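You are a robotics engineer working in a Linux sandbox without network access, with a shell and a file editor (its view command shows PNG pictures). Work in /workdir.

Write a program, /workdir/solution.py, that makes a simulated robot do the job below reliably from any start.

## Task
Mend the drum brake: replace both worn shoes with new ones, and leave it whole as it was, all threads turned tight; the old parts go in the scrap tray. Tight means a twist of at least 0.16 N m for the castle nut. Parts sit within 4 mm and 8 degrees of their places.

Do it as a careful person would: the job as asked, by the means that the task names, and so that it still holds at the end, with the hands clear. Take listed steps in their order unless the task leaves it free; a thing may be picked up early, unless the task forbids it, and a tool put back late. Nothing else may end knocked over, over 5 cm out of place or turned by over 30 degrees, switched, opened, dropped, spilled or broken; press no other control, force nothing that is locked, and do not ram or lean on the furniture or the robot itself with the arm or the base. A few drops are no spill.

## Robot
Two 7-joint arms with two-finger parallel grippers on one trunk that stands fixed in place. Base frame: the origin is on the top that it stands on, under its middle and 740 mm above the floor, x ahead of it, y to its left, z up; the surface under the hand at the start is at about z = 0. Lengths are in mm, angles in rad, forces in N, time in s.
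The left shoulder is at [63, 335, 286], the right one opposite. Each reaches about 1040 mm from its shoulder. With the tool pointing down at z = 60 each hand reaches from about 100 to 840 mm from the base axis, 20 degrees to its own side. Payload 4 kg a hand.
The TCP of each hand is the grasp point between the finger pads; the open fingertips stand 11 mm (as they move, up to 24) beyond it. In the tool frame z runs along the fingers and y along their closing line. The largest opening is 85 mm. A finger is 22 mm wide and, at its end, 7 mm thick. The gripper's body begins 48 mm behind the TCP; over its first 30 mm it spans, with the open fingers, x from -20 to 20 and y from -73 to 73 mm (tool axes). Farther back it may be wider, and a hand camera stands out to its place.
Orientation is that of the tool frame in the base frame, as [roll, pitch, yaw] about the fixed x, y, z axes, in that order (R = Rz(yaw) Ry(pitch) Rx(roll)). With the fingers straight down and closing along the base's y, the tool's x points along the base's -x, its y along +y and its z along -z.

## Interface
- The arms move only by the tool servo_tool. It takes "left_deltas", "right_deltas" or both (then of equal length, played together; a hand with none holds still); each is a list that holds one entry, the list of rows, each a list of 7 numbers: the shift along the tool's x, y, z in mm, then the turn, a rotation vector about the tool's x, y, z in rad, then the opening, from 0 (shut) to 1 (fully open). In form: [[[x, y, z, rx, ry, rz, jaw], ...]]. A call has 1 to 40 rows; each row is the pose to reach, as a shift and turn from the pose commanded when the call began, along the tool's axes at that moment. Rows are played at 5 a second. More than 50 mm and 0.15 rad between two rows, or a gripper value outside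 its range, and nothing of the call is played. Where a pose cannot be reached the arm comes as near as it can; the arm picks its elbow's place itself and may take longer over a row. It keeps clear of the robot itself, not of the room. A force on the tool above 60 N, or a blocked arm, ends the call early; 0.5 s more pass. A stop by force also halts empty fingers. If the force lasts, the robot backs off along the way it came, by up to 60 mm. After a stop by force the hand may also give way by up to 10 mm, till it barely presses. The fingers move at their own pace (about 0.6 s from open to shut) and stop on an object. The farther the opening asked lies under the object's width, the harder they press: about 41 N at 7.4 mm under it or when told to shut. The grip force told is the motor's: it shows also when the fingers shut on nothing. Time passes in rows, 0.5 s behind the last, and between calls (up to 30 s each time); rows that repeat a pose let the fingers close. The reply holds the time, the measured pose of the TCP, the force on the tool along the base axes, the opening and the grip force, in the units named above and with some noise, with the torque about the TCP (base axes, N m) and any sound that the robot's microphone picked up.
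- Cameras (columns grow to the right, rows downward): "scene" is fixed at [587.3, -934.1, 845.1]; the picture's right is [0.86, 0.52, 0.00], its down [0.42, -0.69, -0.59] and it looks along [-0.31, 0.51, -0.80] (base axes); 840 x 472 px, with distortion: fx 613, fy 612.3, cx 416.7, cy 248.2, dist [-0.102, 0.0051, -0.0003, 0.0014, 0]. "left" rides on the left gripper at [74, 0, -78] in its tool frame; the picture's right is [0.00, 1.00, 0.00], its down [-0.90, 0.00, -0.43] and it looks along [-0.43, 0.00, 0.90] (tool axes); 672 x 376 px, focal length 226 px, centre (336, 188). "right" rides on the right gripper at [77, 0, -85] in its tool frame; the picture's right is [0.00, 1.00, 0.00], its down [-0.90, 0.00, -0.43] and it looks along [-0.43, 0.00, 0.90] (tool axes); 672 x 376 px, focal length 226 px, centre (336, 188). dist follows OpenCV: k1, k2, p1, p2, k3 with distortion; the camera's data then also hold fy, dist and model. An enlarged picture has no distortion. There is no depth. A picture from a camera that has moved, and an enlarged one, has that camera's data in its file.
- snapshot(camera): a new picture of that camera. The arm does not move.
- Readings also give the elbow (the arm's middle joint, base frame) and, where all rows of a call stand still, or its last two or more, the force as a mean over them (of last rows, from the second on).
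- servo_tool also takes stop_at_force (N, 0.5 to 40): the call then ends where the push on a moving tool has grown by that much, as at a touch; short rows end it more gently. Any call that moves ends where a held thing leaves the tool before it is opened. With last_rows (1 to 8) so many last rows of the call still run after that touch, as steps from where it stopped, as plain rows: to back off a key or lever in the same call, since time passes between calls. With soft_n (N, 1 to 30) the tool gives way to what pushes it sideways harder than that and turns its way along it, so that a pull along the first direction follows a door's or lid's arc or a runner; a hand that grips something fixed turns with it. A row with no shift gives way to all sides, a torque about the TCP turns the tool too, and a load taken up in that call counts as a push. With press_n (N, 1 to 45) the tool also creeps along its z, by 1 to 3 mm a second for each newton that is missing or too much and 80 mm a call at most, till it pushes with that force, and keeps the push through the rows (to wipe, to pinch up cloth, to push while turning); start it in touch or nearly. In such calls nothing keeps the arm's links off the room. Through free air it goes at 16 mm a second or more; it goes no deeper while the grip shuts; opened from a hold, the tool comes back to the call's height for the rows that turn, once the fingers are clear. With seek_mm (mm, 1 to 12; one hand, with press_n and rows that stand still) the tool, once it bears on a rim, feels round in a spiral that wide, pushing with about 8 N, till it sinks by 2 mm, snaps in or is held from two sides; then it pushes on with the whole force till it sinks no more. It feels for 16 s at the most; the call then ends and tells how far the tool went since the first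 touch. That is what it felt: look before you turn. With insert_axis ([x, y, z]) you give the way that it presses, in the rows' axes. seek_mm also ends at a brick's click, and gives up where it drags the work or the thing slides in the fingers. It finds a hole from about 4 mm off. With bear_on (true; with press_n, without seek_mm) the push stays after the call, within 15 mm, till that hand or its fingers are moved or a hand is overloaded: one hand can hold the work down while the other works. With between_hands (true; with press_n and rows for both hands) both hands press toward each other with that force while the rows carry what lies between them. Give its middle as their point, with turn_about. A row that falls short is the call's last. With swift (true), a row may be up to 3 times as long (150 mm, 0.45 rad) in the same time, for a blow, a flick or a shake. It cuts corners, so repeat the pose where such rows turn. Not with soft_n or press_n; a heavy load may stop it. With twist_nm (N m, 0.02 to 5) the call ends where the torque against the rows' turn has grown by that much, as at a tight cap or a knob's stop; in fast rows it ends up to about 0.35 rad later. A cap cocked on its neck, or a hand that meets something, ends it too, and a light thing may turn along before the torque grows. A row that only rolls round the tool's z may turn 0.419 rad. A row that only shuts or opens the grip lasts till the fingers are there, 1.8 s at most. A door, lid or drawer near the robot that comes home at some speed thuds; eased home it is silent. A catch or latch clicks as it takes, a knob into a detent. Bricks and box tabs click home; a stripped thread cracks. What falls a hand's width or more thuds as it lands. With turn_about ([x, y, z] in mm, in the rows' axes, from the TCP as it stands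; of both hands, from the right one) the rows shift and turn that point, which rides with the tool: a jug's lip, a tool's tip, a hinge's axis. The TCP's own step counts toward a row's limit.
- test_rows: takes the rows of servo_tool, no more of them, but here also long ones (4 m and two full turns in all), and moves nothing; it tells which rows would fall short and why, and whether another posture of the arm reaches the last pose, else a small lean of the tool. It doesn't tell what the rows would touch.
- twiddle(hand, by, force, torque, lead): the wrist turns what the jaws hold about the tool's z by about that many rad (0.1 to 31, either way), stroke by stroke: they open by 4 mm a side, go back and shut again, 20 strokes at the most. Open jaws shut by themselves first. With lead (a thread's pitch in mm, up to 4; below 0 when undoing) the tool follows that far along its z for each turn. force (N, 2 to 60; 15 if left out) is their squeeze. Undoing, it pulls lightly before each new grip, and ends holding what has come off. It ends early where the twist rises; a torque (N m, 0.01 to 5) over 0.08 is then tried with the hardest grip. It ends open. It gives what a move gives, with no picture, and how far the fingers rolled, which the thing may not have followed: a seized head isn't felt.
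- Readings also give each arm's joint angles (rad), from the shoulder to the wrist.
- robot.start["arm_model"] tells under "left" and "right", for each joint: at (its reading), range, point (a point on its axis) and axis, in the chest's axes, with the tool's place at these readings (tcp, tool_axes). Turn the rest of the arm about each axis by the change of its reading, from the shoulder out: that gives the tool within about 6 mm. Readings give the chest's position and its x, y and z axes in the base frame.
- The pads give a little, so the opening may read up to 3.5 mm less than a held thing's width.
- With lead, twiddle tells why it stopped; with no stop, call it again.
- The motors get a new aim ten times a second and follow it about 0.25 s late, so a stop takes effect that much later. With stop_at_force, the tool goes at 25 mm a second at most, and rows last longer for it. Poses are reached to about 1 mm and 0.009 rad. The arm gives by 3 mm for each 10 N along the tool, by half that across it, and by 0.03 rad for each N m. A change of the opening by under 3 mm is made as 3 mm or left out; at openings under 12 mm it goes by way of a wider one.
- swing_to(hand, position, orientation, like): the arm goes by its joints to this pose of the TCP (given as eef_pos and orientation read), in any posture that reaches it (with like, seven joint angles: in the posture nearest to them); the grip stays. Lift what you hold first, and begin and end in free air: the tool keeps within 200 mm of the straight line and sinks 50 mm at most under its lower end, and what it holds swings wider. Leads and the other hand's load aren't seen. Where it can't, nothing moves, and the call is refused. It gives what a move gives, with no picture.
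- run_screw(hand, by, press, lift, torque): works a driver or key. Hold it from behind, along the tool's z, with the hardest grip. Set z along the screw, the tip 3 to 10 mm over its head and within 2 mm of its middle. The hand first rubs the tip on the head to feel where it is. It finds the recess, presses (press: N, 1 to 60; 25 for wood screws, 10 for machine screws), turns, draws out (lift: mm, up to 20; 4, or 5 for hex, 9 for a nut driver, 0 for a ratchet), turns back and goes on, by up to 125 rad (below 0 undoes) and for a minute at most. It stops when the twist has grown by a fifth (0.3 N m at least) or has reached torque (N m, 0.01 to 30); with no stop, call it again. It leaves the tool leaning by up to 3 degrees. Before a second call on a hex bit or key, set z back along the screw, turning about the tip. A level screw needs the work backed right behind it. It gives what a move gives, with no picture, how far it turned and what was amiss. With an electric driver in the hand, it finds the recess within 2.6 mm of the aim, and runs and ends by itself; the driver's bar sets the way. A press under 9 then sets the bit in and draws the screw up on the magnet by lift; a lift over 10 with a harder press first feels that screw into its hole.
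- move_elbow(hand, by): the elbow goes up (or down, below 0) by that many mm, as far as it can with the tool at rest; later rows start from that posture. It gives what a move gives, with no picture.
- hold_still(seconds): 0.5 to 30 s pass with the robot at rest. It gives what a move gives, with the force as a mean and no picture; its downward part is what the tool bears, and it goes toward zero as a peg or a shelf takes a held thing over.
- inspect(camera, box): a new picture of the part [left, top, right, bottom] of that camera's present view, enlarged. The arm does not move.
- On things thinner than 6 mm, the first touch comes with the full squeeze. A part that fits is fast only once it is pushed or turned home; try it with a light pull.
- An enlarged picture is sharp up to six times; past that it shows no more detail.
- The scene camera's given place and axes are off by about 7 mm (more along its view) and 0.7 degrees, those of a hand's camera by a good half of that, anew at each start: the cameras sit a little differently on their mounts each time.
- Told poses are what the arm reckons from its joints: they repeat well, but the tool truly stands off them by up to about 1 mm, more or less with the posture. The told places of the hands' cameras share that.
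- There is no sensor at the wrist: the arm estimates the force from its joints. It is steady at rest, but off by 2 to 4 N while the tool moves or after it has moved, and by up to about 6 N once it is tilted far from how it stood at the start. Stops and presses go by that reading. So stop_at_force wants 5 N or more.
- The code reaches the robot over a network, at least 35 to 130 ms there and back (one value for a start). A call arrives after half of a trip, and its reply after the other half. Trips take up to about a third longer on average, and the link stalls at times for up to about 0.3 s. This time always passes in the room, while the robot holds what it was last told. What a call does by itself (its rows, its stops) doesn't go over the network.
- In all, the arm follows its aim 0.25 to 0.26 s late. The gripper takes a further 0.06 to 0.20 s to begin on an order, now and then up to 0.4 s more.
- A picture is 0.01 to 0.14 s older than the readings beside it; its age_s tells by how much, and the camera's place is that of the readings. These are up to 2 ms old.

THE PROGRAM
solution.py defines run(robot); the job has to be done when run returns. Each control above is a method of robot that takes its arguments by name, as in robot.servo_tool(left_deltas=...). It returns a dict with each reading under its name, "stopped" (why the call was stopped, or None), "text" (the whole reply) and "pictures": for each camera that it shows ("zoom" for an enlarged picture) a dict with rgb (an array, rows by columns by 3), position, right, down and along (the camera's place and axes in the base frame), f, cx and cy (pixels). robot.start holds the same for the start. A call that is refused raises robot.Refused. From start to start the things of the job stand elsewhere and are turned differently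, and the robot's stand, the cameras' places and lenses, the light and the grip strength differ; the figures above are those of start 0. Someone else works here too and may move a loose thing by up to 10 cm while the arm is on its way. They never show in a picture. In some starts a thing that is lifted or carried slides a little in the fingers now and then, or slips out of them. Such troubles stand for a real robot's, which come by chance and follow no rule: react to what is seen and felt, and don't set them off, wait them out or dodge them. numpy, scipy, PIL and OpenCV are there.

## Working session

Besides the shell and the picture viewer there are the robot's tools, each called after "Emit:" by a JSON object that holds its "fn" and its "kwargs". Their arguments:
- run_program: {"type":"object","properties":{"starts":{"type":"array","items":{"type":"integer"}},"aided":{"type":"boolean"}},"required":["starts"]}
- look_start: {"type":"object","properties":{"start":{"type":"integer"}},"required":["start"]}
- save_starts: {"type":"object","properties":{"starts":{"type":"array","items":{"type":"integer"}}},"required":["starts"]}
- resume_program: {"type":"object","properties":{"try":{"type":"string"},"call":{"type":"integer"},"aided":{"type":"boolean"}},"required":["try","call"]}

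Start 0 reads:
clock: 0.0
left_eef_pos: [543.4, -2.3, 348.2]
left_orientation: [-3.142, 0.0, -3.141]
left_ft_force: [0.0, 0.0, 0.0]
left_moment: [-0.01, 0.0, -0.01]
left_width: 85.3
left_grip_force: 0.1
left_joint angles: [0.538, 0.728, -0.19, 0.67, 0.129, 1.751, 2.484]
left_elbow: [302.9, 192.0, 601.0]
right_eef_pos: [409.3, -474.8, 379.6]
right_orientation: [-3.141, 0.0, 3.142]
right_ft_force: [0.1, -0.1, 0.0]
right_moment: [0.05, 0.0, 0.02]
right_width: 85.3
right_grip_force: 0.1
right_joint angles: [0.443, 0.216, 1.073, 1.484, -0.19, 1.553, -2.52]
right_elbow: [150.1, -297.1, 696.1]
chest position: [-0.1, 0.1, 285.8]
chest axes: [[1.0, 0.0, 0.0], [0.0, 1.0, 0.0], [0.0, 0.0, 1.0]]
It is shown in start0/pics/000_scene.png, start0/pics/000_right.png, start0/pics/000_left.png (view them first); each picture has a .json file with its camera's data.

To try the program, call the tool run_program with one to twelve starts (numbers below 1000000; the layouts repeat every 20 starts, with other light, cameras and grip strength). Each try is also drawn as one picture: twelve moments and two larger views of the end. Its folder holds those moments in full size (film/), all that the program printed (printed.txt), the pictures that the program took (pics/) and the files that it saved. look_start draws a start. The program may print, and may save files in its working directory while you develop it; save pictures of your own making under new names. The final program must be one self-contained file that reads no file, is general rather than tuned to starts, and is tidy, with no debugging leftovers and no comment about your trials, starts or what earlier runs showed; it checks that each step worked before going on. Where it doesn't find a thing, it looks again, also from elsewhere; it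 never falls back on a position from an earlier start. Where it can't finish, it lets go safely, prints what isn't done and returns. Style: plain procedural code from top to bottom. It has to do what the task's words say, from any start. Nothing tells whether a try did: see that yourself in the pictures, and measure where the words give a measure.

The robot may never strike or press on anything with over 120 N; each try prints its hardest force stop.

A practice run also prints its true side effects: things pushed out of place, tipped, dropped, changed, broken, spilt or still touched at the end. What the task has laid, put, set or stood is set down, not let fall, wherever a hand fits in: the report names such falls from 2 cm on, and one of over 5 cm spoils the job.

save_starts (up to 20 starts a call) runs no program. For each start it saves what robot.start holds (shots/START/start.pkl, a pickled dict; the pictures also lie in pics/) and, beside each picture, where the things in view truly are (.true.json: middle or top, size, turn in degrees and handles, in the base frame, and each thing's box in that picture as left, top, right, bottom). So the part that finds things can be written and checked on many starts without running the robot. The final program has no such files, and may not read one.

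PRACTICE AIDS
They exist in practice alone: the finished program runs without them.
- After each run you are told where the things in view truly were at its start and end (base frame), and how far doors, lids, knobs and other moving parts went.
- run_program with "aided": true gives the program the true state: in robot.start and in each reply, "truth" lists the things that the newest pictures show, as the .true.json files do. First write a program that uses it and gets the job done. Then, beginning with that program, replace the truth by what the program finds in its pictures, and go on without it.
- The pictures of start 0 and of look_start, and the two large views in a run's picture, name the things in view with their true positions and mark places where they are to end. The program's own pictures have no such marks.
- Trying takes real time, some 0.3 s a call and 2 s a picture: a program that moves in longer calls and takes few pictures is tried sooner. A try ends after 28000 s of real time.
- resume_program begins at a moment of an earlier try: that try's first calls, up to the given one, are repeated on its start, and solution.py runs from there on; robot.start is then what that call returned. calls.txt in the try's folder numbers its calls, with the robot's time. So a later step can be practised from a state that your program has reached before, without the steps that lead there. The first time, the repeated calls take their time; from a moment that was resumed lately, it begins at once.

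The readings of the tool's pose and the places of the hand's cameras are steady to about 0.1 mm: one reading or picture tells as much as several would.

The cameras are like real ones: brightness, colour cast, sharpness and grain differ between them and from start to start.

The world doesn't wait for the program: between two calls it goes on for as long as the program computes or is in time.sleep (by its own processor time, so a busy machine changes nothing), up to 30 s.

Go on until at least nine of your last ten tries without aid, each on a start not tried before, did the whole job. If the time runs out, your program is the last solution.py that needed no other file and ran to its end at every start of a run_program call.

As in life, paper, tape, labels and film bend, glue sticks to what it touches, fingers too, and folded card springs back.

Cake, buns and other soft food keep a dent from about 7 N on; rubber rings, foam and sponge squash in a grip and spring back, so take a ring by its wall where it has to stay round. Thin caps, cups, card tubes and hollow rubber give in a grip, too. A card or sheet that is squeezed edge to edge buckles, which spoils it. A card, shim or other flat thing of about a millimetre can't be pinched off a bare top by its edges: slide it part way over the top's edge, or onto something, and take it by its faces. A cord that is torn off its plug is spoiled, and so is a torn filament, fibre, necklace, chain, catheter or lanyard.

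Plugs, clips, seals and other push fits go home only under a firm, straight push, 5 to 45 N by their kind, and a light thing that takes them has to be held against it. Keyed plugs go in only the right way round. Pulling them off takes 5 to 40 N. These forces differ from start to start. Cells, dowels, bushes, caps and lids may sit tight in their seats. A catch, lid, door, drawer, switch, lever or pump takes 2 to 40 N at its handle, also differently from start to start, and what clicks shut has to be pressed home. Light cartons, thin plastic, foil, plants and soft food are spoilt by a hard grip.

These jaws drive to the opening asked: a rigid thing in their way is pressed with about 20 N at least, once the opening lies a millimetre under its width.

```bash
cd /workdir; ls -laR . | head -50; cat start0/pics/*.json; nproc; free -g; python3 -c "import cv2, scipy, numpy; print(cv2.__version__, scipy.__version__, numpy.__version__)"; pip list 2>/dev/null
```

```text
.:
total 16
drwxr-xr-x  4 agent agent 4096 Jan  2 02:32 .
drwxr-xr-x 22 root  root  4096 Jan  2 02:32 ..
drwxr-xr-x  2 agent agent 4096 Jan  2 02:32 pics
drwxr-xr-x  3 agent agent 4096 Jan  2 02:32 start0

./pics:
total 8
drwxr-xr-x 2 agent agent 4096 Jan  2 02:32 .
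drwxr-xr-x 4 agent agent 4096 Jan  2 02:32 ..

./start0:
total 12
drwxr-xr-x 3 agent agent 4096 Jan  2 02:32 .
drwxr-xr-x 4 agent agent 4096 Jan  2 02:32 ..
drwxr-xr-x 2 agent agent 4096 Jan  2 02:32 pics

./start0/pics:
total 1312
drwxr-xr-x 2 agent agent   4096 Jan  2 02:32 .
drwxr-xr-x 3 agent agent   4096 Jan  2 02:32 ..
-rw-r--r-- 1 agent agent    191 Jan  1  1970 000_left.json
-rw-r--r-- 1 agent agent 332173 Jan  1  1970 000_left.png
-rw-r--r-- 1 agent agent    193 Jan  1  1970 000_right.json
-rw-r--r-- 1 agent agent 400819 Jan  1  1970 000_right.png
-rw-r--r-- 1 agent agent    273 Jan  1  1970 000_scene.json
-rw-r--r-- 1 agent agent 583214 Jan  1  1970 000_scene.png
{"position": [469.2, -2.4, 425.7], "right": [-0.0009, 1.0, 0.0006], "down": [0.9027, 0.0006, 0.4303], "along": [0.4303, 0.0009, -0.9027], "f": 226.1, "cx": 336.0, "cy": 188.0, "age_s": 0.031}{"position": [332.3, -473.9, 464.6], "right": [0.0001, 1.0, 0.0002], "down": [0.9025, -0.0002, 0.4308], "along": [0.4308, 0.0001, -0.9025], "f": 226.1, "cx": 336.0, "cy": 188.0, "age_s": 0.033}{"position": [587.3, -934.1, 845.1], "right": [0.8562, 0.5167, 0.0], "down": [0.4157, -0.6888, -0.5939], "along": [-0.3069, 0.5085, -0.8045], "f": 613.0, "cx": 416.7, "cy": 248.2, "fy": 612.3, "dist": [-0.102, 0.0051, -0.0003, 0.0014, 0], "model": "radial", "age_s": 0.098}2
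               total        used        free      shared  buff/cache   available
Mem:               3           0           3           0           0           3
Swap:              0           0           0
4.12.0 1.16.1 2.3.5
```

View /workdir/start0/pics/000_scene.png

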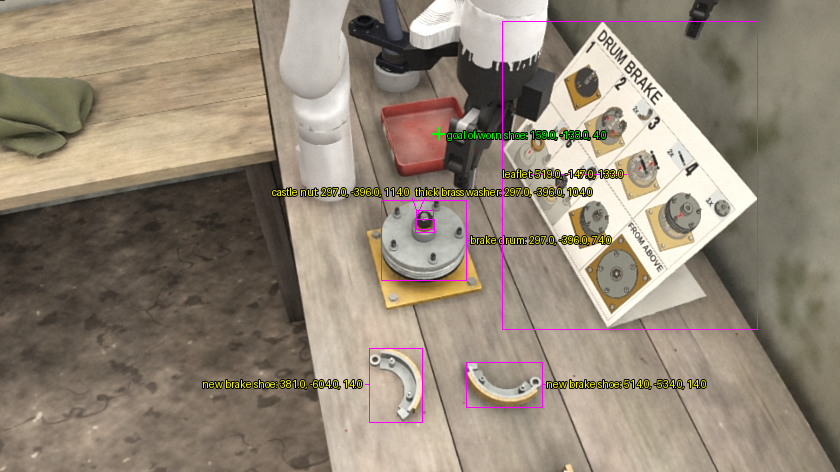

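View /workdir/start0/pics/000_left.png

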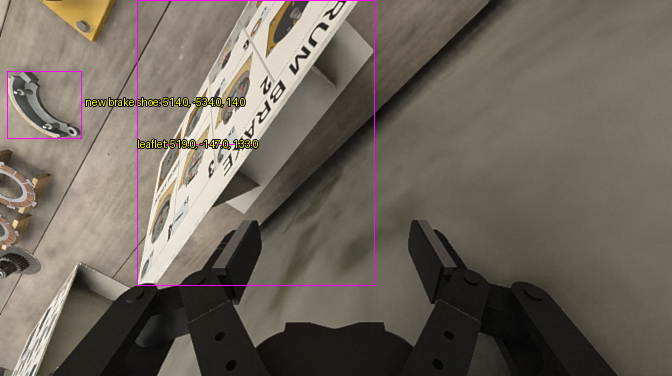

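View /workdir/start0/pics/000_right.png

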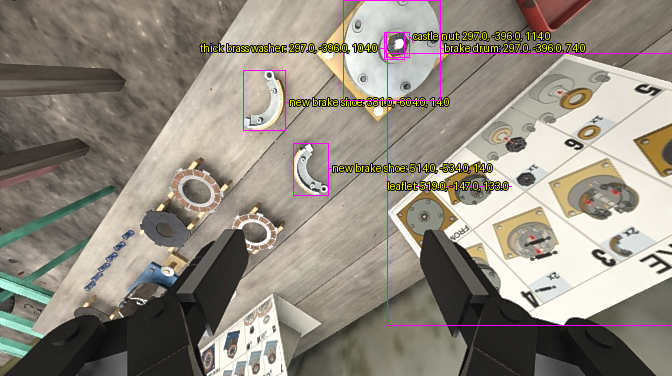

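Emit:
{"fn": "save_starts", "kwargs": {"starts": [0,1,2,3,4,5,6,7,8,9,10,11,12,13,14,15,16,17,18,19]}}

```text
shots/0: start.pkl, pics/000_scene.true.json, pics/000_right.true.json, pics/000_left.true.json
shots/1: start.pkl, pics/000_scene.true.json, pics/000_right.true.json, pics/000_left.true.json
shots/2: start.pkl, pics/000_scene.true.json, pics/000_right.true.json, pics/000_left.true.json
shots/3: start.pkl, pics/000_scene.true.json, pics/000_right.true.json, pics/000_left.true.json
shots/4: start.pkl, pics/000_scene.true.json, pics/000_right.true.json, pics/000_left.true.json
shots/5: start.pkl, pics/000_scene.true.json, pics/000_right.true.json, pics/000_left.true.json
shots/6: start.pkl, pics/000_scene.true.json, pics/000_right.true.json, pics/000_left.true.json
shots/7: start.pkl, pics/000_scene.true.json, pics/000_right.true.json, pics/000_left.true.json
shots/8: start.pkl, pics/000_scene.true.json, pics/000_right.true.json, pics/000_left.true.json
shots/9: start.pkl, pics/000_scene.true.json, pics/000_right.true.json, pics/000_left.true.json
shots/10: start.pkl, pics/000_scene.true.json, pics/000_right.true.json, pics/000_left.true.json
shots/11: start.pkl, pics/000_scene.true.json, pics/000_right.true.json, pics/000_left.true.json
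shots/12: start.pkl, pics/000_scene.true.json, pics/000_right.true.json, pics/000_left.true.json
shots/13: start.pkl, pics/000_scene.true.json, pics/000_right.true.json, pics/000_left.true.json
shots/14: start.pkl, pics/000_scene.true.json, pics/000_right.true.json, pics/000_left.true.json
shots/15: start.pkl, pics/000_scene.true.json, pics/000_right.true.json, pics/000_left.true.json
shots/16: start.pkl, pics/000_scene.true.json, pics/000_right.true.json, pics/000_left.true.json
shots/17: start.pkl, pics/000_scene.true.json, pics/000_right.true.json, pics/000_left.true.json
shots/18: start.pkl, pics/000_scene.true.json, pics/000_right.true.json, pics/000_left.true.json
shots/19: start.pkl, pics/000_scene.true.json, pics/000_right.true.json, pics/000_left.true.json
```

```bash
cd /workdir; cat > solution.py <<'EOF'
import numpy as np
def run(robot):
    print({k:v for k,v in robot.start.items() if k!='pictures'})
    print([m for m in dir(robot) if not m.startswith('_')])
    r=robot.inspect(camera="scene", box=[500,15,760,170])
    print(r['text'])
    r=robot.inspect(camera="scene", box=[500,60,640,180])
    r=robot.inspect(camera="scene", box=[600,120,760,260])
    r=robot.inspect(camera="scene", box=[500,120,640,250])
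    r=robot.inspect(camera="scene", box=[560,200,700,330])
    r=robot.inspect(camera="scene", box=[355,190,495,310])
    r=robot.inspect(camera="scene", box=[355,330,555,430])
    r=robot.inspect(camera="right", box=[400,50,672,300])
    print({k:(v if k!='pictures' else {a:{b:(c if b!='rgb' else c.shape) for b,c in v[a].items()} for a in v}) for k,v in r.items()})
EOF
```

```text
(no output)
```

Emit:
{"fn": "run_program", "kwargs": {"starts": [0], "aided": true}}

```text
start 0: the program ran to its end; ended at 0 s after 8 calls; force stops 0; side effects: none; picture: runs/002_start0/film.png
truly, at the start (base frame, mm): new brake shoe middle [514.0, -534.0, 14.0], turned -74.0 degrees; new brake shoe middle [381.0, -604.0, 14.0], turned 57.0 degrees; brake drum middle [297.0, -396.0, 74.0], turned -45.0 degrees; thick brass washer middle [297.0, -396.0, 104.0], turned -45.0 degrees; castle nut middle [297.0, -396.0, 114.0], turned -45.0 degrees; scrap tray top [159.0, -138.0, 4.0], turned -45.0 degrees; leaflet middle [519.0, -147.0, 133.0], turned -41.0 degrees
truly, at the end (base frame, mm): new brake shoe middle [514.0, -534.0, 14.0], turned -74.0 degrees; new brake shoe middle [381.0, -604.0, 14.0], turned 57.0 degrees; brake drum middle [297.0, -396.0, 74.0], turned -45.0 degrees; thick brass washer middle [297.0, -396.0, 104.0], turned -45.0 degrees; castle nut middle [297.0, -396.0, 114.0], turned -45.0 degrees; scrap tray top [159.0, -138.0, 4.0], turned -45.0 degrees; leaflet middle [519.0, -147.0, 133.0], turned -41.0 degrees
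0.7789, -0.6011, 0.179], [0.6108, 0.7917, 0.0005], [0.0003, 0.0004, -1.0]], 'slides': [False, False, False, False, False, False, False], 'tcp': [543.4, -2.3, 62.4], 'tool_axes': [[-1.0, -0.0006, -0.0003], [-0.0006, 1.0, 0.0004], [0.0003, 0.0004, -1.0]]}, 'right': {'at': [0.44401, 0.2159, 1.0732, 1.48388, -0.18954, 1.55317, -2.51938], 'range': [[-3.05433, 3.05433], [-2.19911, 2.19911], [-3.05433, 3.05433], [0.03491, 2.53073], [-3.05433, 3.05433], [-2.04204, 2.04204], [-3.05433, 3.05433]], 'point': [[60.0, -330.0, -128.3], [62.3, -334.9, 0.0], [105.7, -321.3, 205.5], [150.1, -296.8, 409.8], [323.0, -413.2, 405.1], [409.1, -474.8, 403.3], [409.3, -474.7, 235.8]], 'axis': [[0.0, 0.0, 1.0], [-0.4296, 0.903, 0.0], [-0.1934, -0.092, -0.9768], [0.57, 0.7998, -0.1882], [-0.8123, 0.583, 0.0171], [0.5831, 0.8124, 0.0001], [-0.0005, 0.0002, 1.0]], 'slides': [False, False, False, False, False, False, False], 'tcp': [409.4, -474.8, 93.8], 'tool_axes': [[-1.0, 0.0003, -0.0005], [0.0003, 1.0, -0.0002], [0.0005, -0.0002, -1.0]]}}}
['Refused', 'start']
2.85 times; it has an f, cx and cy of its own
{'stopped': None, 'text': '1.50 times; it has an f, cx and cy of its own', '1.50 times; it has an f, cx and cy of its own': '', 'truth': [{'name': 'new brake shoe', 'centre': [514.0, -534.0, 14.0], 'size': [57.0, 114.0, 27.0], 'yaw': -74.0, 'tilt': 0, 'foot_top_z': [0.0, 27.0]}, {'name': 'new brake shoe', 'centre': [381.0, -604.0, 14.0], 'size': [57.0, 114.0, 27.0], 'yaw': 57.0, 'tilt': 0, 'foot_top_z': [0.0, 27.0]}, {'name': 'brake drum', 'centre': [297.0, -396.0, 74.0], 'size': [134.0, 134.0, 54.0], 'yaw': -45.0, 'tilt': 0, 'foot_top_z': [47.0, 101.0], 'handles': [[297.0, -396.0, 92.0]]}, {'name': 'thick brass washer', 'centre': [297.0, -396.0, 104.0], 'size': [30.0, 30.0, 6.0], 'yaw': -45.0,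 'tilt': 0, 'foot_top_z': [101.0, 107.0]}, {'name': 'castle nut', 'centre': [297.0, -396.0, 114.0], 'size': [24.0, 28.0, 15.0], 'yaw': -45.0, 'tilt': 0, 'foot_top_z': [107.0, 122.0]}, {'name': 'scrap tray', 'top': [159.0, -138.0, 4.0], 'size': [164.0, 154.0], 'yaw': -45.0}, {'name': 'leaflet', 'centre': [519.0, -147.0, 133.0], 'size': [420.0, 193.0, 265.0], 'yaw': -41.0, 'tilt': 0, 'foot_top_z': [0.0, 265.0]}], 'pictures': {'zoom': {'position': array([ 332.3, -473.9,  464.6]), 'right': array([1.e-04, 1.e+00, 2.e-04]), 'down': array([ 9.025e-01, -2.000e-04,  4.307e-01]), 'along': array([ 0.4307,  0.    , -0.9025]), 'f': 340.0, 'cx': 166.7, 'cy': 207.6, 'age_s': 0.039, 'rgb': (376, 672, 3)}}}
```

```bash
cd /workdir; ls -R runs | head -60; cat runs/002_start0/calls.txt; cat runs/002_start0/printed.txt | head -c 6000; echo; for i in $(seq 0 19); do echo "--- $i"; python3 - <<EOF
import json
for t in json.load(open('shots/$i/pics/000_scene.true.json')) if isinstance(json.load(open('shots/$i/pics/000_scene.true.json')),list) else json.load(open('shots/$i/pics/000_scene.true.json')).get('things',[]):
    print(t['name'], t.get('centre',t.get('top')), t['size'], t['yaw'])
EOF
done; cat shots/0/pics/000_scene.true.json
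```

```text
runs:
002_start0

runs/002_start0:
calls.txt
film
film.png
pics
printed.txt
solution.py

runs/002_start0/film:
00_0s.png
01_0s.png
02_0s.png
03_0s.png
04_0s.png
05_0s.png
06_0s.png
07_0s.png
08_0s.png
09_0s.png
10_0s.png
11_0s.png

runs/002_start0/pics:
000_left.json
000_left.png
000_right.json
000_right.png
000_scene.json
000_scene.png
001_zoom.json
001_zoom.png
002_zoom.json
002_zoom.png
003_zoom.json
003_zoom.png
004_zoom.json
004_zoom.png
005_zoom.json
005_zoom.png
006_zoom.json
006_zoom.png
007_zoom.json
007_zoom.png
008_zoom.json
008_zoom.png
1 0.1 s inspect
2 0.1 s inspect
3 0.2 s inspect
4 0.2 s inspect
5 0.3 s inspect
6 0.3 s inspect
7 0.4 s inspect
8 0.4 s inspect
{'stopped': None, 'text': 'clock: 0.0\nleft_eef_pos: [543.4, -2.3, 348.2]\nleft_orientation: [-3.142, 0.0, -3.141]\nleft_ft_force: [0.0, 0.0, 0.0]\nleft_moment: [-0.01, 0.0, -0.01]\nleft_width: 85.3\nleft_grip_force: 0.1\nleft_joint angles: [0.538, 0.728, -0.19, 0.67, 0.129, 1.751, 2.484]\nleft_elbow: [302.9, 192.0, 601.0]\nright_eef_pos: [409.3, -474.8, 379.6]\nright_orientation: [-3.141, 0.0, 3.142]\nright_ft_force: [0.1, -0.1, 0.0]\nright_moment: [0.05, 0.0, 0.02]\nright_width: 85.3\nright_grip_force: 0.1\nright_joint angles: [0.443, 0.216, 1.073, 1.484, -0.19, 1.553, -2.52]\nright_elbow: [150.1, -297.1, 696.1]\nchest position: [-0.1, 0.1, 285.8]\nchest axes: [[1.0, 0.0, 0.0], [0.0, 1.0, 0.0], [0.0, 0.0, 1.0]]', 'clock': 0.0, 'left_eef_pos': [543.4, -2.3, 348.2], 'left_orientation': [-3.142, 0.0, -3.141], 'left_ft_force': [0.0, 0.0, 0.0], 'left_moment': [-0.01, 0.0, -0.01], 'left_width': 85.3, 'left_grip_force': 0.1, 'left_joint angles': [0.538, 0.728, -0.19, 0.67, 0.129, 1.751, 2.484], 'left_elbow': [302.9, 192.0, 601.0], 'right_eef_pos': [409.3, -474.8, 379.6], 'right_orientation': [-3.141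, 0.0, 3.142], 'right_ft_force': [0.1, -0.1, 0.0], 'right_moment': [0.05, 0.0, 0.02], 'right_width': 85.3, 'right_grip_force': 0.1, 'right_joint angles': [0.443, 0.216, 1.073, 1.484, -0.19, 1.553, -2.52], 'right_elbow': [150.1, -297.1, 696.1], 'chest position': [-0.1, 0.1, 285.8], 'chest axes': [[1.0, 0.0, 0.0], [0.0, 1.0, 0.0], [0.0, 0.0, 1.0]], 'truth': [{'name': 'new brake shoe', 'centre': [514.0, -534.0, 14.0], 'size': [57.0, 114.0, 27.0], 'yaw': -74.0, 'tilt': 0, 'foot_top_z': [0.0, 27.0]}, {'name': 'new brake shoe', 'centre': [381.0, -604.0, 14.0], 'size': [57.0, 114.0, 27.0], 'yaw': 57.0, 'tilt': 0, 'foot_top_z': [0.0, 27.0]}, {'name': 'brake drum', 'centre': [297.0, -396.0, 74.0], 'size': [134.0, 134.0, 54.0], 'yaw': -45.0, 'tilt': 0, 'foot_top_z': [47.0, 101.0], 'handles': [[297.0, -396.0, 92.0]]}, {'name': 'thick brass washer', 'centre': [297.0, -396.0, 104.0], 'size': [30.0, 30.0, 6.0], 'yaw': -45.0, 'tilt': 0, 'foot_top_z': [101.0, 107.0]}, {'name': 'castle nut', 'centre': [297.0, -396.0, 114.0], 'size': [24.0, 28.0, 15.0], 'yaw': -45.0, 'tilt': 0, 'foot_top_z': [107.0, 122.0]}, {'name': 'scrap tray', 'top': [159.0, -138.0, 4.0], 'size': [164.0, 154.0], 'yaw': -45.0}, {'name': 'leaflet', 'centre': [519.0, -147.0, 133.0], 'size': [420.0, 193.0, 265.0], 'yaw': -41.0, 'tilt': 0, 'foot_top_z': [0.0, 265.0]}], 'arm_model': {'left': {'at': [0.53774, 0.72833, -0.19007, 0.67003, 0.12863, 1.75074, 2.48378], 'range': [[-3.05433, 3.05433], [-2.19911, 2.19911], [-3.05433, 3.05433], [0.03491, 2.53073], [-3.05433, 3.05433], [-2.04204, 2.04204], [-3.05433, 3.05433]], 'point': [[60.0, 330.0, -128.3], [62.8, 334.6, 0.0], [186.3, 268.4, 157.0], [302.6, 191.7, 314.8], [461.0, 61.5, 352.9], [543.4, -2.3, 371.9], [543.3, -2.4, 204.4]], 'axis': [[0.0, 0.0, -1.0], [0.5122, 0.8589,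 0.0], [0.5717, -0.341, 0.7462], [0.624, 0.7712, -0.1257], [0.7789, -0.6011, 0.179], [0.6108, 0.7917, 0.0005], [0.0003, 0.0004, -1.0]], 'slides': [False, False, False, False, False, False, False], 'tcp': [543.4, -2.3, 62.4], 'tool_axes': [[-1.0, -0.0006, -0.0003], [-0.0006, 1.0, 0.0004], [0.0003, 0.0004, -1.0]]}, 'right': {'at': [0.44401, 0.2159, 1.0732, 1.48388, -0.18954, 1.55317, -2.51938], 'range': [[-3.05433, 3.05433], [-2.19911, 2.19911], [-3.05433, 3.05433], [0.03491, 2.53073], [-3.05433, 3.05433], [-2.04204, 2.04204], [-3.05433, 3.05433]], 'point': [[60.0, -330.0, -128.3], [62.3, -334.9, 0.0], [105.7, -321.3, 205.5], [150.1, -296.8, 409.8], [323.0, -413.2, 405.1], [409.1, -474.8, 403.3], [409.3, -474.7, 235.8]], 'axis': [[0.0, 0.0, 1.0], [-0.4296, 0.903, 0.0], [-0.1934, -0.092, -0.9768], [0.57, 0.7998, -0.1882], [-0.8123, 0.583, 0.0171], [0.5831, 0.8124, 0.0001], [-0.0005, 0.0002, 1.0]], 'slides': [False, False, False, False, False, False, False], 'tcp': [409.4, -474.8, 93.8], 'tool_axes': [[-1.0, 0.0003, -0.0005], [0.0003, 1.0, -0.0002], [0.0005, -0.0002, -1.0]]}}}
['Refused', 'start']
2.85 times; it has an f, cx and cy of its own
{'stopped': None, 'text': '1.50 times; it has an f, cx and cy of its own', '1.50 times; it has an f, cx and cy of its own': '', 'truth': [{'name': 'new brake shoe', 'centre': [514.0, -534.0, 14.0], 'size': [57.0, 114.0, 27.0], 'yaw': -74.0, 'tilt': 0, 'foot_top_z': [0.0, 27.0]}, {'name': 'new brake shoe', 'centre': [381.0, -604.0, 14.0], 'size': [57.0, 114.0, 27.0], 'yaw': 57.0, 'tilt': 0, 'foot_top_z': [0.0, 27.0]}, {'name': 'brake drum', 'centre': [297.0, -396.0, 74.0], 'size': [134.0, 134.0, 54.0], 'yaw': -45.0, 'tilt': 0, 'foot_top_z': [47.0, 101.0], 'handles': [[297.0, -396.0, 92.0]]}, {'name': 'thick brass washer', 'centre': [297.0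, -396.0, 104.0], 'size': [30.0, 30.0, 6.0], 'yaw': -45.0, 'tilt': 0, 'foot_top_z': [101.0, 107.0]}, {'name': 'castle nut', 'centre': [297.0, -396.0, 114.0], 'size': [24.0, 28.0, 15.0], 'yaw': -45.0, 'tilt': 0, 'foot_top_z': [107.0, 122.0]}, {'name': 'scrap tray', 'top': [159.0, -138.0, 4.0], 'size': [164.0, 154.0], 'yaw': -45.0}, {'name': 'leaflet', 'centre': [519.0, -147.0, 133.0], 'size': [420.0, 193.0, 265.0], 'yaw': -41.0, 'tilt': 0, 'foot_top_z': [0.0, 265.0]}], 'pictures': {'zoom': {'position': array([ 332.3, -473.9,  464.6]), 'right': array([1.e-04, 1.e+00, 2.e-04]), 'down': array([ 9.025e-01, -2.000e-04,  4.307e-01]), 'along': array([ 0.4307,  0.    , -0.9025]), 'f': 340.0, 'cx': 166.7, 'cy': 207.6, 'age_s': 0.039, 'rgb': (376, 672, 3)}}}

--- 0
new brake shoe [514.0, -534.0, 14.0] [57.0, 114.0, 27.0] -74.0
new brake shoe [381.0, -604.0, 14.0] [57.0, 114.0, 27.0] 57.0
brake drum [297.0, -396.0, 74.0] [134.0, 134.0, 54.0] -45.0
thick brass washer [297.0, -396.0, 104.0] [30.0, 30.0, 6.0] -45.0
castle nut [297.0, -396.0, 114.0] [24.0, 28.0, 15.0] -45.0
scrap tray [159.0, -138.0, 4.0] [164.0, 154.0] -45.0
leaflet [519.0, -147.0, 133.0] [420.0, 193.0, 265.0] -41.0
--- 1
new brake shoe [454.0, -645.0, 14.0] [57.0, 114.0, 27.0] 134.0
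new brake shoe [538.0, -549.0, 14.0] [57.0, 114.0, 27.0] -129.0
brake drum [368.0, -467.0, 74.0] [134.0, 134.0, 54.0] -45.0
thick brass washer [368.0, -467.0, 104.0] [30.0, 30.0, 6.0] -45.0
castle nut [368.0, -467.0, 114.0] [24.0, 28.0, 15.0] -45.0
scrap tray [230.0, -209.0, 4.0] [164.0, 154.0] -45.0
leaflet [653.0, -310.0, 133.0] [420.0, 193.0, 265.0] -60.0
--- 2
new brake shoe [272.0, -531.0, 14.0] [57.0, 114.0, 27.0] 80.0
new brake shoe [433.0, -507.0, 14.0] [57.0, 114.0, 27.0] 26.0
brake drum [297.0, -396.0, 74.0] [134.0, 134.0, 54.0] -45.0
thick brass washer [297.0, -396.0, 104.0] [30.0, 30.0, 6.0] -45.0
castle nut [297.0, -396.0, 114.0] [24.0, 28.0, 15.0] -45.0
scrap tray [159.0, -138.0, 4.0] [164.0, 154.0] -45.0
leaflet [495.0, -94.0, 133.0] [420.0, 193.0, 265.0] -48.0
--- 3
new brake shoe [454.0, -372.0, 14.0] [57.0, 114.0, 27.0] 55.0
new brake shoe [339.0, -619.0, 14.0] [57.0, 114.0, 27.0] 31.0
brake drum [297.0, -396.0, 74.0] [134.0, 134.0, 54.0] -45.0
thick brass washer [297.0, -396.0, 104.0] [30.0, 30.0, 6.0] -45.0
castle nut [297.0, -396.0, 114.0] [24.0, 28.0, 15.0] -45.0
scrap tray [159.0, -138.0, 4.0] [164.0, 154.0] -45.0
leaflet [585.0, -196.0, 133.0] [420.0, 193.0, 265.0] -42.0
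cork friction disc [552.0, -771.0, 28.0] [112.0, 104.0, 4.0] -36.0
cork friction disc [658.0, -665.0, 28.0] [112.0, 104.0, 4.0] -22.0
--- 4
new brake shoe [354.0, -598.0, 14.0] [57.0, 114.0, 27.0] 43.0
new brake shoe [525.0, -620.0, 14.0] [57.0, 114.0, 27.0] -36.0
brake drum [297.0, -396.0, 74.0] [134.0, 134.0, 54.0] -45.0
thick brass washer [297.0, -396.0, 104.0] [30.0, 30.0, 6.0] -45.0
castle nut [297.0, -396.0, 114.0] [24.0, 28.0, 15.0] -45.0
scrap tray [159.0, -138.0, 4.0] [164.0, 154.0] -45.0
leaflet [519.0, -265.0, 133.0] [420.0, 193.0, 265.0] -26.0
--- 5
new brake shoe [422.0, -544.0, 14.0] [57.0, 114.0, 27.0] 136.0
new brake shoe [642.0, -478.0, 14.0] [57.0, 114.0, 27.0] 163.0
brake drum [297.0, -396.0, 74.0] [134.0, 134.0, 54.0] -45.0
thick brass washer [297.0, -396.0, 104.0] [30.0, 30.0, 6.0] -45.0
castle nut [297.0, -396.0, 114.0] [24.0, 28.0, 15.0] -45.0
scrap tray [159.0, -138.0, 4.0] [164.0, 154.0] -45.0
leaflet [520.0, -175.0, 133.0] [420.0, 193.0, 265.0] -54.0
cork friction disc [658.0, -665.0, 28.0] [112.0, 104.0, 4.0] -22.0
scrap tray [159.0, -138.0, 18.0] [170.0, 160.0, 35.0] -45.0
cork friction disc [552.0, -771.0, 28.0] [112.0, 104.0, 4.0] -36.0
--- 6
new brake shoe [284.0, -545.0, 14.0] [57.0, 114.0, 27.0] 26.0
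new brake shoe [456.0, -394.0, 14.0] [57.0, 114.0, 27.0] -144.0
brake drum [262.0, -361.0, 74.0] [134.0, 134.0, 54.0] -45.0
thick brass washer [262.0, -361.0, 104.0] [30.0, 30.0, 6.0] -45.0
castle nut [262.0, -361.0, 114.0] [24.0, 28.0, 15.0] -45.0
scrap tray [124.0, -103.0, 4.0] [164.0, 154.0] -45.0
leaflet [553.0, -177.0, 133.0] [420.0, 193.0, 265.0] -39.0
cork friction disc [516.0, -735.0, 28.0] [112.0, 104.0, 4.0] -36.0
--- 7
new brake shoe [498.0, -555.0, 14.0] [57.0, 114.0, 27.0] 100.0
new brake shoe [514.0, -739.0, 14.0] [57.0, 114.0, 27.0] -94.0
brake drum [368.0, -467.0, 74.0] [134.0, 134.0, 54.0] -45.0
thick brass washer [368.0, -467.0, 104.0] [30.0, 30.0, 6.0] -45.0
castle nut [368.0, -467.0, 114.0] [24.0, 28.0, 15.0] -45.0
scrap tray [230.0, -209.0, 4.0] [164.0, 154.0] -45.0
leaflet [496.0, -135.0, 133.0] [420.0, 193.0, 265.0] -32.0
--- 8
new brake shoe [472.0, -549.0, 14.0] [57.0, 114.0, 27.0] -69.0
new brake shoe [311.0, -573.0, 14.0] [57.0, 114.0, 27.0] 60.0
brake drum [332.0, -431.0, 74.0] [134.0, 134.0, 54.0] -45.0
thick brass washer [332.0, -431.0, 104.0] [30.0, 30.0, 6.0] -45.0
castle nut [332.0, -431.0, 114.0] [24.0, 28.0, 15.0] -45.0
scrap tray [194.0, -173.0, 4.0] [164.0, 154.0] -45.0
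leaflet [554.0, -230.0, 133.0] [420.0, 193.0, 265.0] -42.0
--- 9
new brake shoe [300.0, -542.0, 14.0] [57.0, 114.0, 27.0] -88.0
new brake shoe [399.0, -647.0, 14.0] [57.0, 114.0, 27.0] 128.0
brake drum [297.0, -396.0, 74.0] [134.0, 134.0, 54.0] -45.0
thick brass washer [297.0, -396.0, 104.0] [30.0, 30.0, 6.0] -45.0
castle nut [297.0, -396.0, 114.0] [24.0, 28.0, 15.0] -45.0
scrap tray [159.0, -138.0, 4.0] [164.0, 154.0] -45.0
leaflet [429.0, -89.0, 133.0] [420.0, 193.0, 265.0] -40.0
cork friction disc [552.0, -771.0, 28.0] [112.0, 104.0, 4.0] -36.0
cork friction disc [658.0, -665.0, 28.0] [112.0, 104.0, 4.0] -22.0
--- 10
new brake shoe [496.0, -508.0, 14.0] [57.0, 114.0, 27.0] -35.0
new brake shoe [329.0, -576.0, 14.0] [57.0, 114.0, 27.0] 116.0
brake drum [297.0, -396.0, 74.0] [134.0, 134.0, 54.0] -45.0
thick brass washer [297.0, -396.0, 104.0] [30.0, 30.0, 6.0] -45.0
castle nut [297.0, -396.0, 114.0] [24.0, 28.0, 15.0] -45.0
scrap tray [159.0, -138.0, 4.0] [164.0, 154.0] -45.0
leaflet [507.0, -121.0, 133.0] [420.0, 193.0, 265.0] -49.0
--- 11
new brake shoe [375.0, -559.0, 14.0] [57.0, 114.0, 27.0] 96.0
new brake shoe [411.0, -269.0, 14.0] [57.0, 114.0, 27.0] -101.0
brake drum [262.0, -361.0, 74.0] [134.0, 134.0, 54.0] -45.0
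thick brass washer [262.0, -361.0, 104.0] [30.0, 30.0, 6.0] -45.0
castle nut [262.0, -361.0, 114.0] [24.0, 28.0, 15.0] -45.0
scrap tray [124.0, -103.0, 4.0] [164.0, 154.0] -45.0
leaflet [535.0, -125.0, 133.0] [420.0, 193.0, 265.0] -42.0
scrap tray [124.0, -103.0, 18.0] [170.0, 160.0, 35.0] -45.0
--- 12
new brake shoe [453.0, -449.0, 14.0] [57.0, 114.0, 27.0] 143.0
new brake shoe [364.0, -568.0, 14.0] [57.0, 114.0, 27.0] -59.0
brake drum [297.0, -396.0, 74.0] [134.0, 134.0, 54.0] -45.0
thick brass washer [297.0, -396.0, 104.0] [30.0, 30.0, 6.0] -45.0
castle nut [297.0, -396.0, 114.0] [24.0, 28.0, 15.0] -45.0
scrap tray [159.0, -138.0, 4.0] [164.0, 154.0] -45.0
leaflet [511.0, -137.0, 133.0] [420.0, 193.0, 265.0] -49.0
--- 13
new brake shoe [261.0, -549.0, 14.0] [57.0, 114.0, 27.0] 25.0
new brake shoe [457.0, -548.0, 14.0] [57.0, 114.0, 27.0] -93.0
brake drum [297.0, -396.0, 74.0] [134.0, 134.0, 54.0] -45.0
thick brass washer [297.0, -396.0, 104.0] [30.0, 30.0, 6.0] -45.0
castle nut [297.0, -396.0, 114.0] [24.0, 28.0, 15.0] -45.0
scrap tray [159.0, -138.0, 4.0] [164.0, 154.0] -45.0
leaflet [467.0, -119.0, 133.0] [420.0, 193.0, 265.0] -49.0
cork friction disc [658.0, -665.0, 28.0] [112.0, 104.0, 4.0] -22.0
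cork friction disc [552.0, -771.0, 28.0] [112.0, 104.0, 4.0] -36.0
--- 14
new brake shoe [521.0, -630.0, 14.0] [57.0, 114.0, 27.0] 124.0
new brake shoe [307.0, -601.0, 14.0] [57.0, 114.0, 27.0] -159.0
brake drum [368.0, -467.0, 74.0] [134.0, 134.0, 54.0] -45.0
thick brass washer [368.0, -467.0, 104.0] [30.0, 30.0, 6.0] -45.0
castle nut [368.0, -467.0, 114.0] [24.0, 28.0, 15.0] -45.0
scrap tray [230.0, -209.0, 4.0] [164.0, 154.0] -45.0
leaflet [622.0, -243.0, 133.0] [420.0, 193.0, 265.0] -48.0
scrap tray [230.0, -209.0, 18.0] [170.0, 160.0, 35.0] -45.0
--- 15
new brake shoe [488.0, -490.0, 14.0] [57.0, 114.0, 27.0] 85.0
new brake shoe [408.0, -619.0, 14.0] [57.0, 114.0, 27.0] -123.0
brake drum [297.0, -396.0, 74.0] [134.0, 134.0, 54.0] -45.0
thick brass washer [297.0, -396.0, 104.0] [30.0, 30.0, 6.0] -45.0
castle nut [297.0, -396.0, 114.0] [24.0, 28.0, 15.0] -45.0
scrap tray [159.0, -138.0, 4.0] [164.0, 154.0] -45.0
leaflet [499.0, -137.0, 133.0] [420.0, 193.0, 265.0] -58.0
--- 16
new brake shoe [425.0, -336.0, 14.0] [57.0, 114.0, 27.0] -178.0
new brake shoe [432.0, -580.0, 14.0] [57.0, 114.0, 27.0] -27.0
brake drum [332.0, -431.0, 74.0] [134.0, 134.0, 54.0] -45.0
thick brass washer [332.0, -431.0, 104.0] [30.0, 30.0, 6.0] -45.0
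castle nut [332.0, -431.0, 114.0] [24.0, 28.0, 15.0] -45.0
scrap tray [194.0, -173.0, 4.0] [164.0, 154.0] -45.0
leaflet [644.0, -259.0, 133.0] [420.0, 193.0, 265.0] -49.0
--- 17
new brake shoe [353.0, -561.0, 14.0] [57.0, 114.0, 27.0] 165.0
new brake shoe [492.0, -437.0, 14.0] [57.0, 114.0, 27.0] -46.0
brake drum [297.0, -396.0, 74.0] [134.0, 134.0, 54.0] -45.0
thick brass washer [297.0, -396.0, 104.0] [30.0, 30.0, 6.0] -45.0
castle nut [297.0, -396.0, 114.0] [24.0, 28.0, 15.0] -45.0
scrap tray [159.0, -138.0, 4.0] [164.0, 154.0] -45.0
leaflet [443.0, -52.0, 133.0] [420.0, 193.0, 265.0] -53.0
cork friction disc [552.0, -771.0, 28.0] [112.0, 104.0, 4.0] -36.0
cork friction disc [658.0, -665.0, 28.0] [112.0, 104.0, 4.0] -22.0
scrap tray [159.0, -138.0, 18.0] [170.0, 160.0, 35.0] -45.0
--- 18
new brake shoe [209.0, -502.0, 14.0] [57.0, 114.0, 27.0] 38.0
new brake shoe [482.0, -525.0, 14.0] [57.0, 114.0, 27.0] -179.0
brake drum [297.0, -396.0, 74.0] [134.0, 134.0, 54.0] -45.0
thick brass washer [297.0, -396.0, 104.0] [30.0, 30.0, 6.0] -45.0
castle nut [297.0, -396.0, 114.0] [24.0, 28.0, 15.0] -45.0
scrap tray [159.0, -138.0, 4.0] [164.0, 154.0] -45.0
leaflet [465.0, -113.0, 133.0] [420.0, 193.0, 265.0] -57.0
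--- 19
new brake shoe [370.0, -529.0, 14.0] [57.0, 114.0, 27.0] -66.0
new brake shoe [491.0, -589.0, 14.0] [57.0, 114.0, 27.0] 100.0
brake drum [297.0, -396.0, 74.0] [134.0, 134.0, 54.0] -45.0
thick brass washer [297.0, -396.0, 104.0] [30.0, 30.0, 6.0] -45.0
castle nut [297.0, -396.0, 114.0] [24.0, 28.0, 15.0] -45.0
scrap tray [159.0, -138.0, 4.0] [164.0, 154.0] -45.0
leaflet [473.0, -290.0, 133.0] [420.0, 193.0, 265.0] -49.0
{"time_s": 0.0, "things": [{"name": "new brake shoe", "centre": [514.0, -534.0, 14.0], "size": [57.0, 114.0, 27.0], "yaw": -74.0, "tilt": 0, "foot_top_z": [0.0, 27.0], "box": [466, 362, 542, 407]}, {"name": "new brake shoe", "centre": [381.0, -604.0, 14.0], "size": [57.0, 114.0, 27.0], "yaw": 57.0, "tilt": 0, "foot_top_z": [0.0, 27.0], "box": [369, 348, 422, 422]}, {"name": "brake drum", "centre": [297.0, -396.0, 74.0], "size": [134.0, 134.0, 54.0], "yaw": -45.0, "tilt": 0, "foot_top_z": [47.0, 101.0], "handles": [[297.0, -396.0, 92.0]], "box": [381, 200, 466, 280]}, {"name": "thick brass washer", "centre": [297.0, -396.0, 104.0], "size": [30.0, 30.0, 6.0], "yaw": -45.0, "tilt": 0, "foot_top_z": [101.0, 107.0], "box": [415, 219, 434, 232]}, {"name": "castle nut", "centre": [297.0, -396.0, 114.0], "size": [24.0, 28.0, 15.0], "yaw": -45.0, "tilt": 0, "foot_top_z": [107.0, 122.0], "box": [416, 210, 433, 229]}, {"name": "scrap tray", "top": [159.0, -138.0, 4.0], "size": [164.0, 154.0], "yaw": -45.0}, {"name": "leaflet", "centre": [519.0, -147.0, 133.0], "size": [420.0, 193.0, 265.0], "yaw": -41.0, "tilt": 0, "foot_top_z": [0.0, 265.0], "box": [502, 21, 757, 329]}]}
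```

```bash
cd /workdir; mkdir -p tmp; cat > mont.py <<'EOF'
import sys, cv2, numpy as np
def mont(files, out, cols=2, w=None):
    ims=[cv2.imread(f) for f in files]
    if w: ims=[cv2.resize(i,(w,int(i.shape[0]*w/i.shape[1])),interpolation=cv2.INTER_AREA) for i in ims]
    H=max(i.shape[0] for i in ims); W=max(i.shape[1] for i in ims)
    rows=(len(ims)+cols-1)//cols
    M=np.zeros((rows*H,cols*W,3),np.uint8)
    for k,i in enumerate(ims):
        i=i.copy()
        cv2.putText(i,'/'.join(files[k].split('/')[-3:]).replace('/pics',''),(4,14),0,0.45,(0,255,255),1)
        M[k//cols*H:k//cols*H+i.shape[0],k%cols*W:k%cols*W+i.shape[1]]=i
    cv2.imwrite(out,M)
if __name__=='__main__':
    mont(sys.argv[4:],sys.argv[1],int(sys.argv[2]),int(sys.argv[3]) or None)
EOF
python3 mont.py tmp/a.png 2 0 runs/002_start0/pics/00[1-4]_zoom.png; python3 mont.py tmp/b.png 2 0 runs/002_start0/pics/00[5-8]_zoom.png
```

```text
(no output)
```

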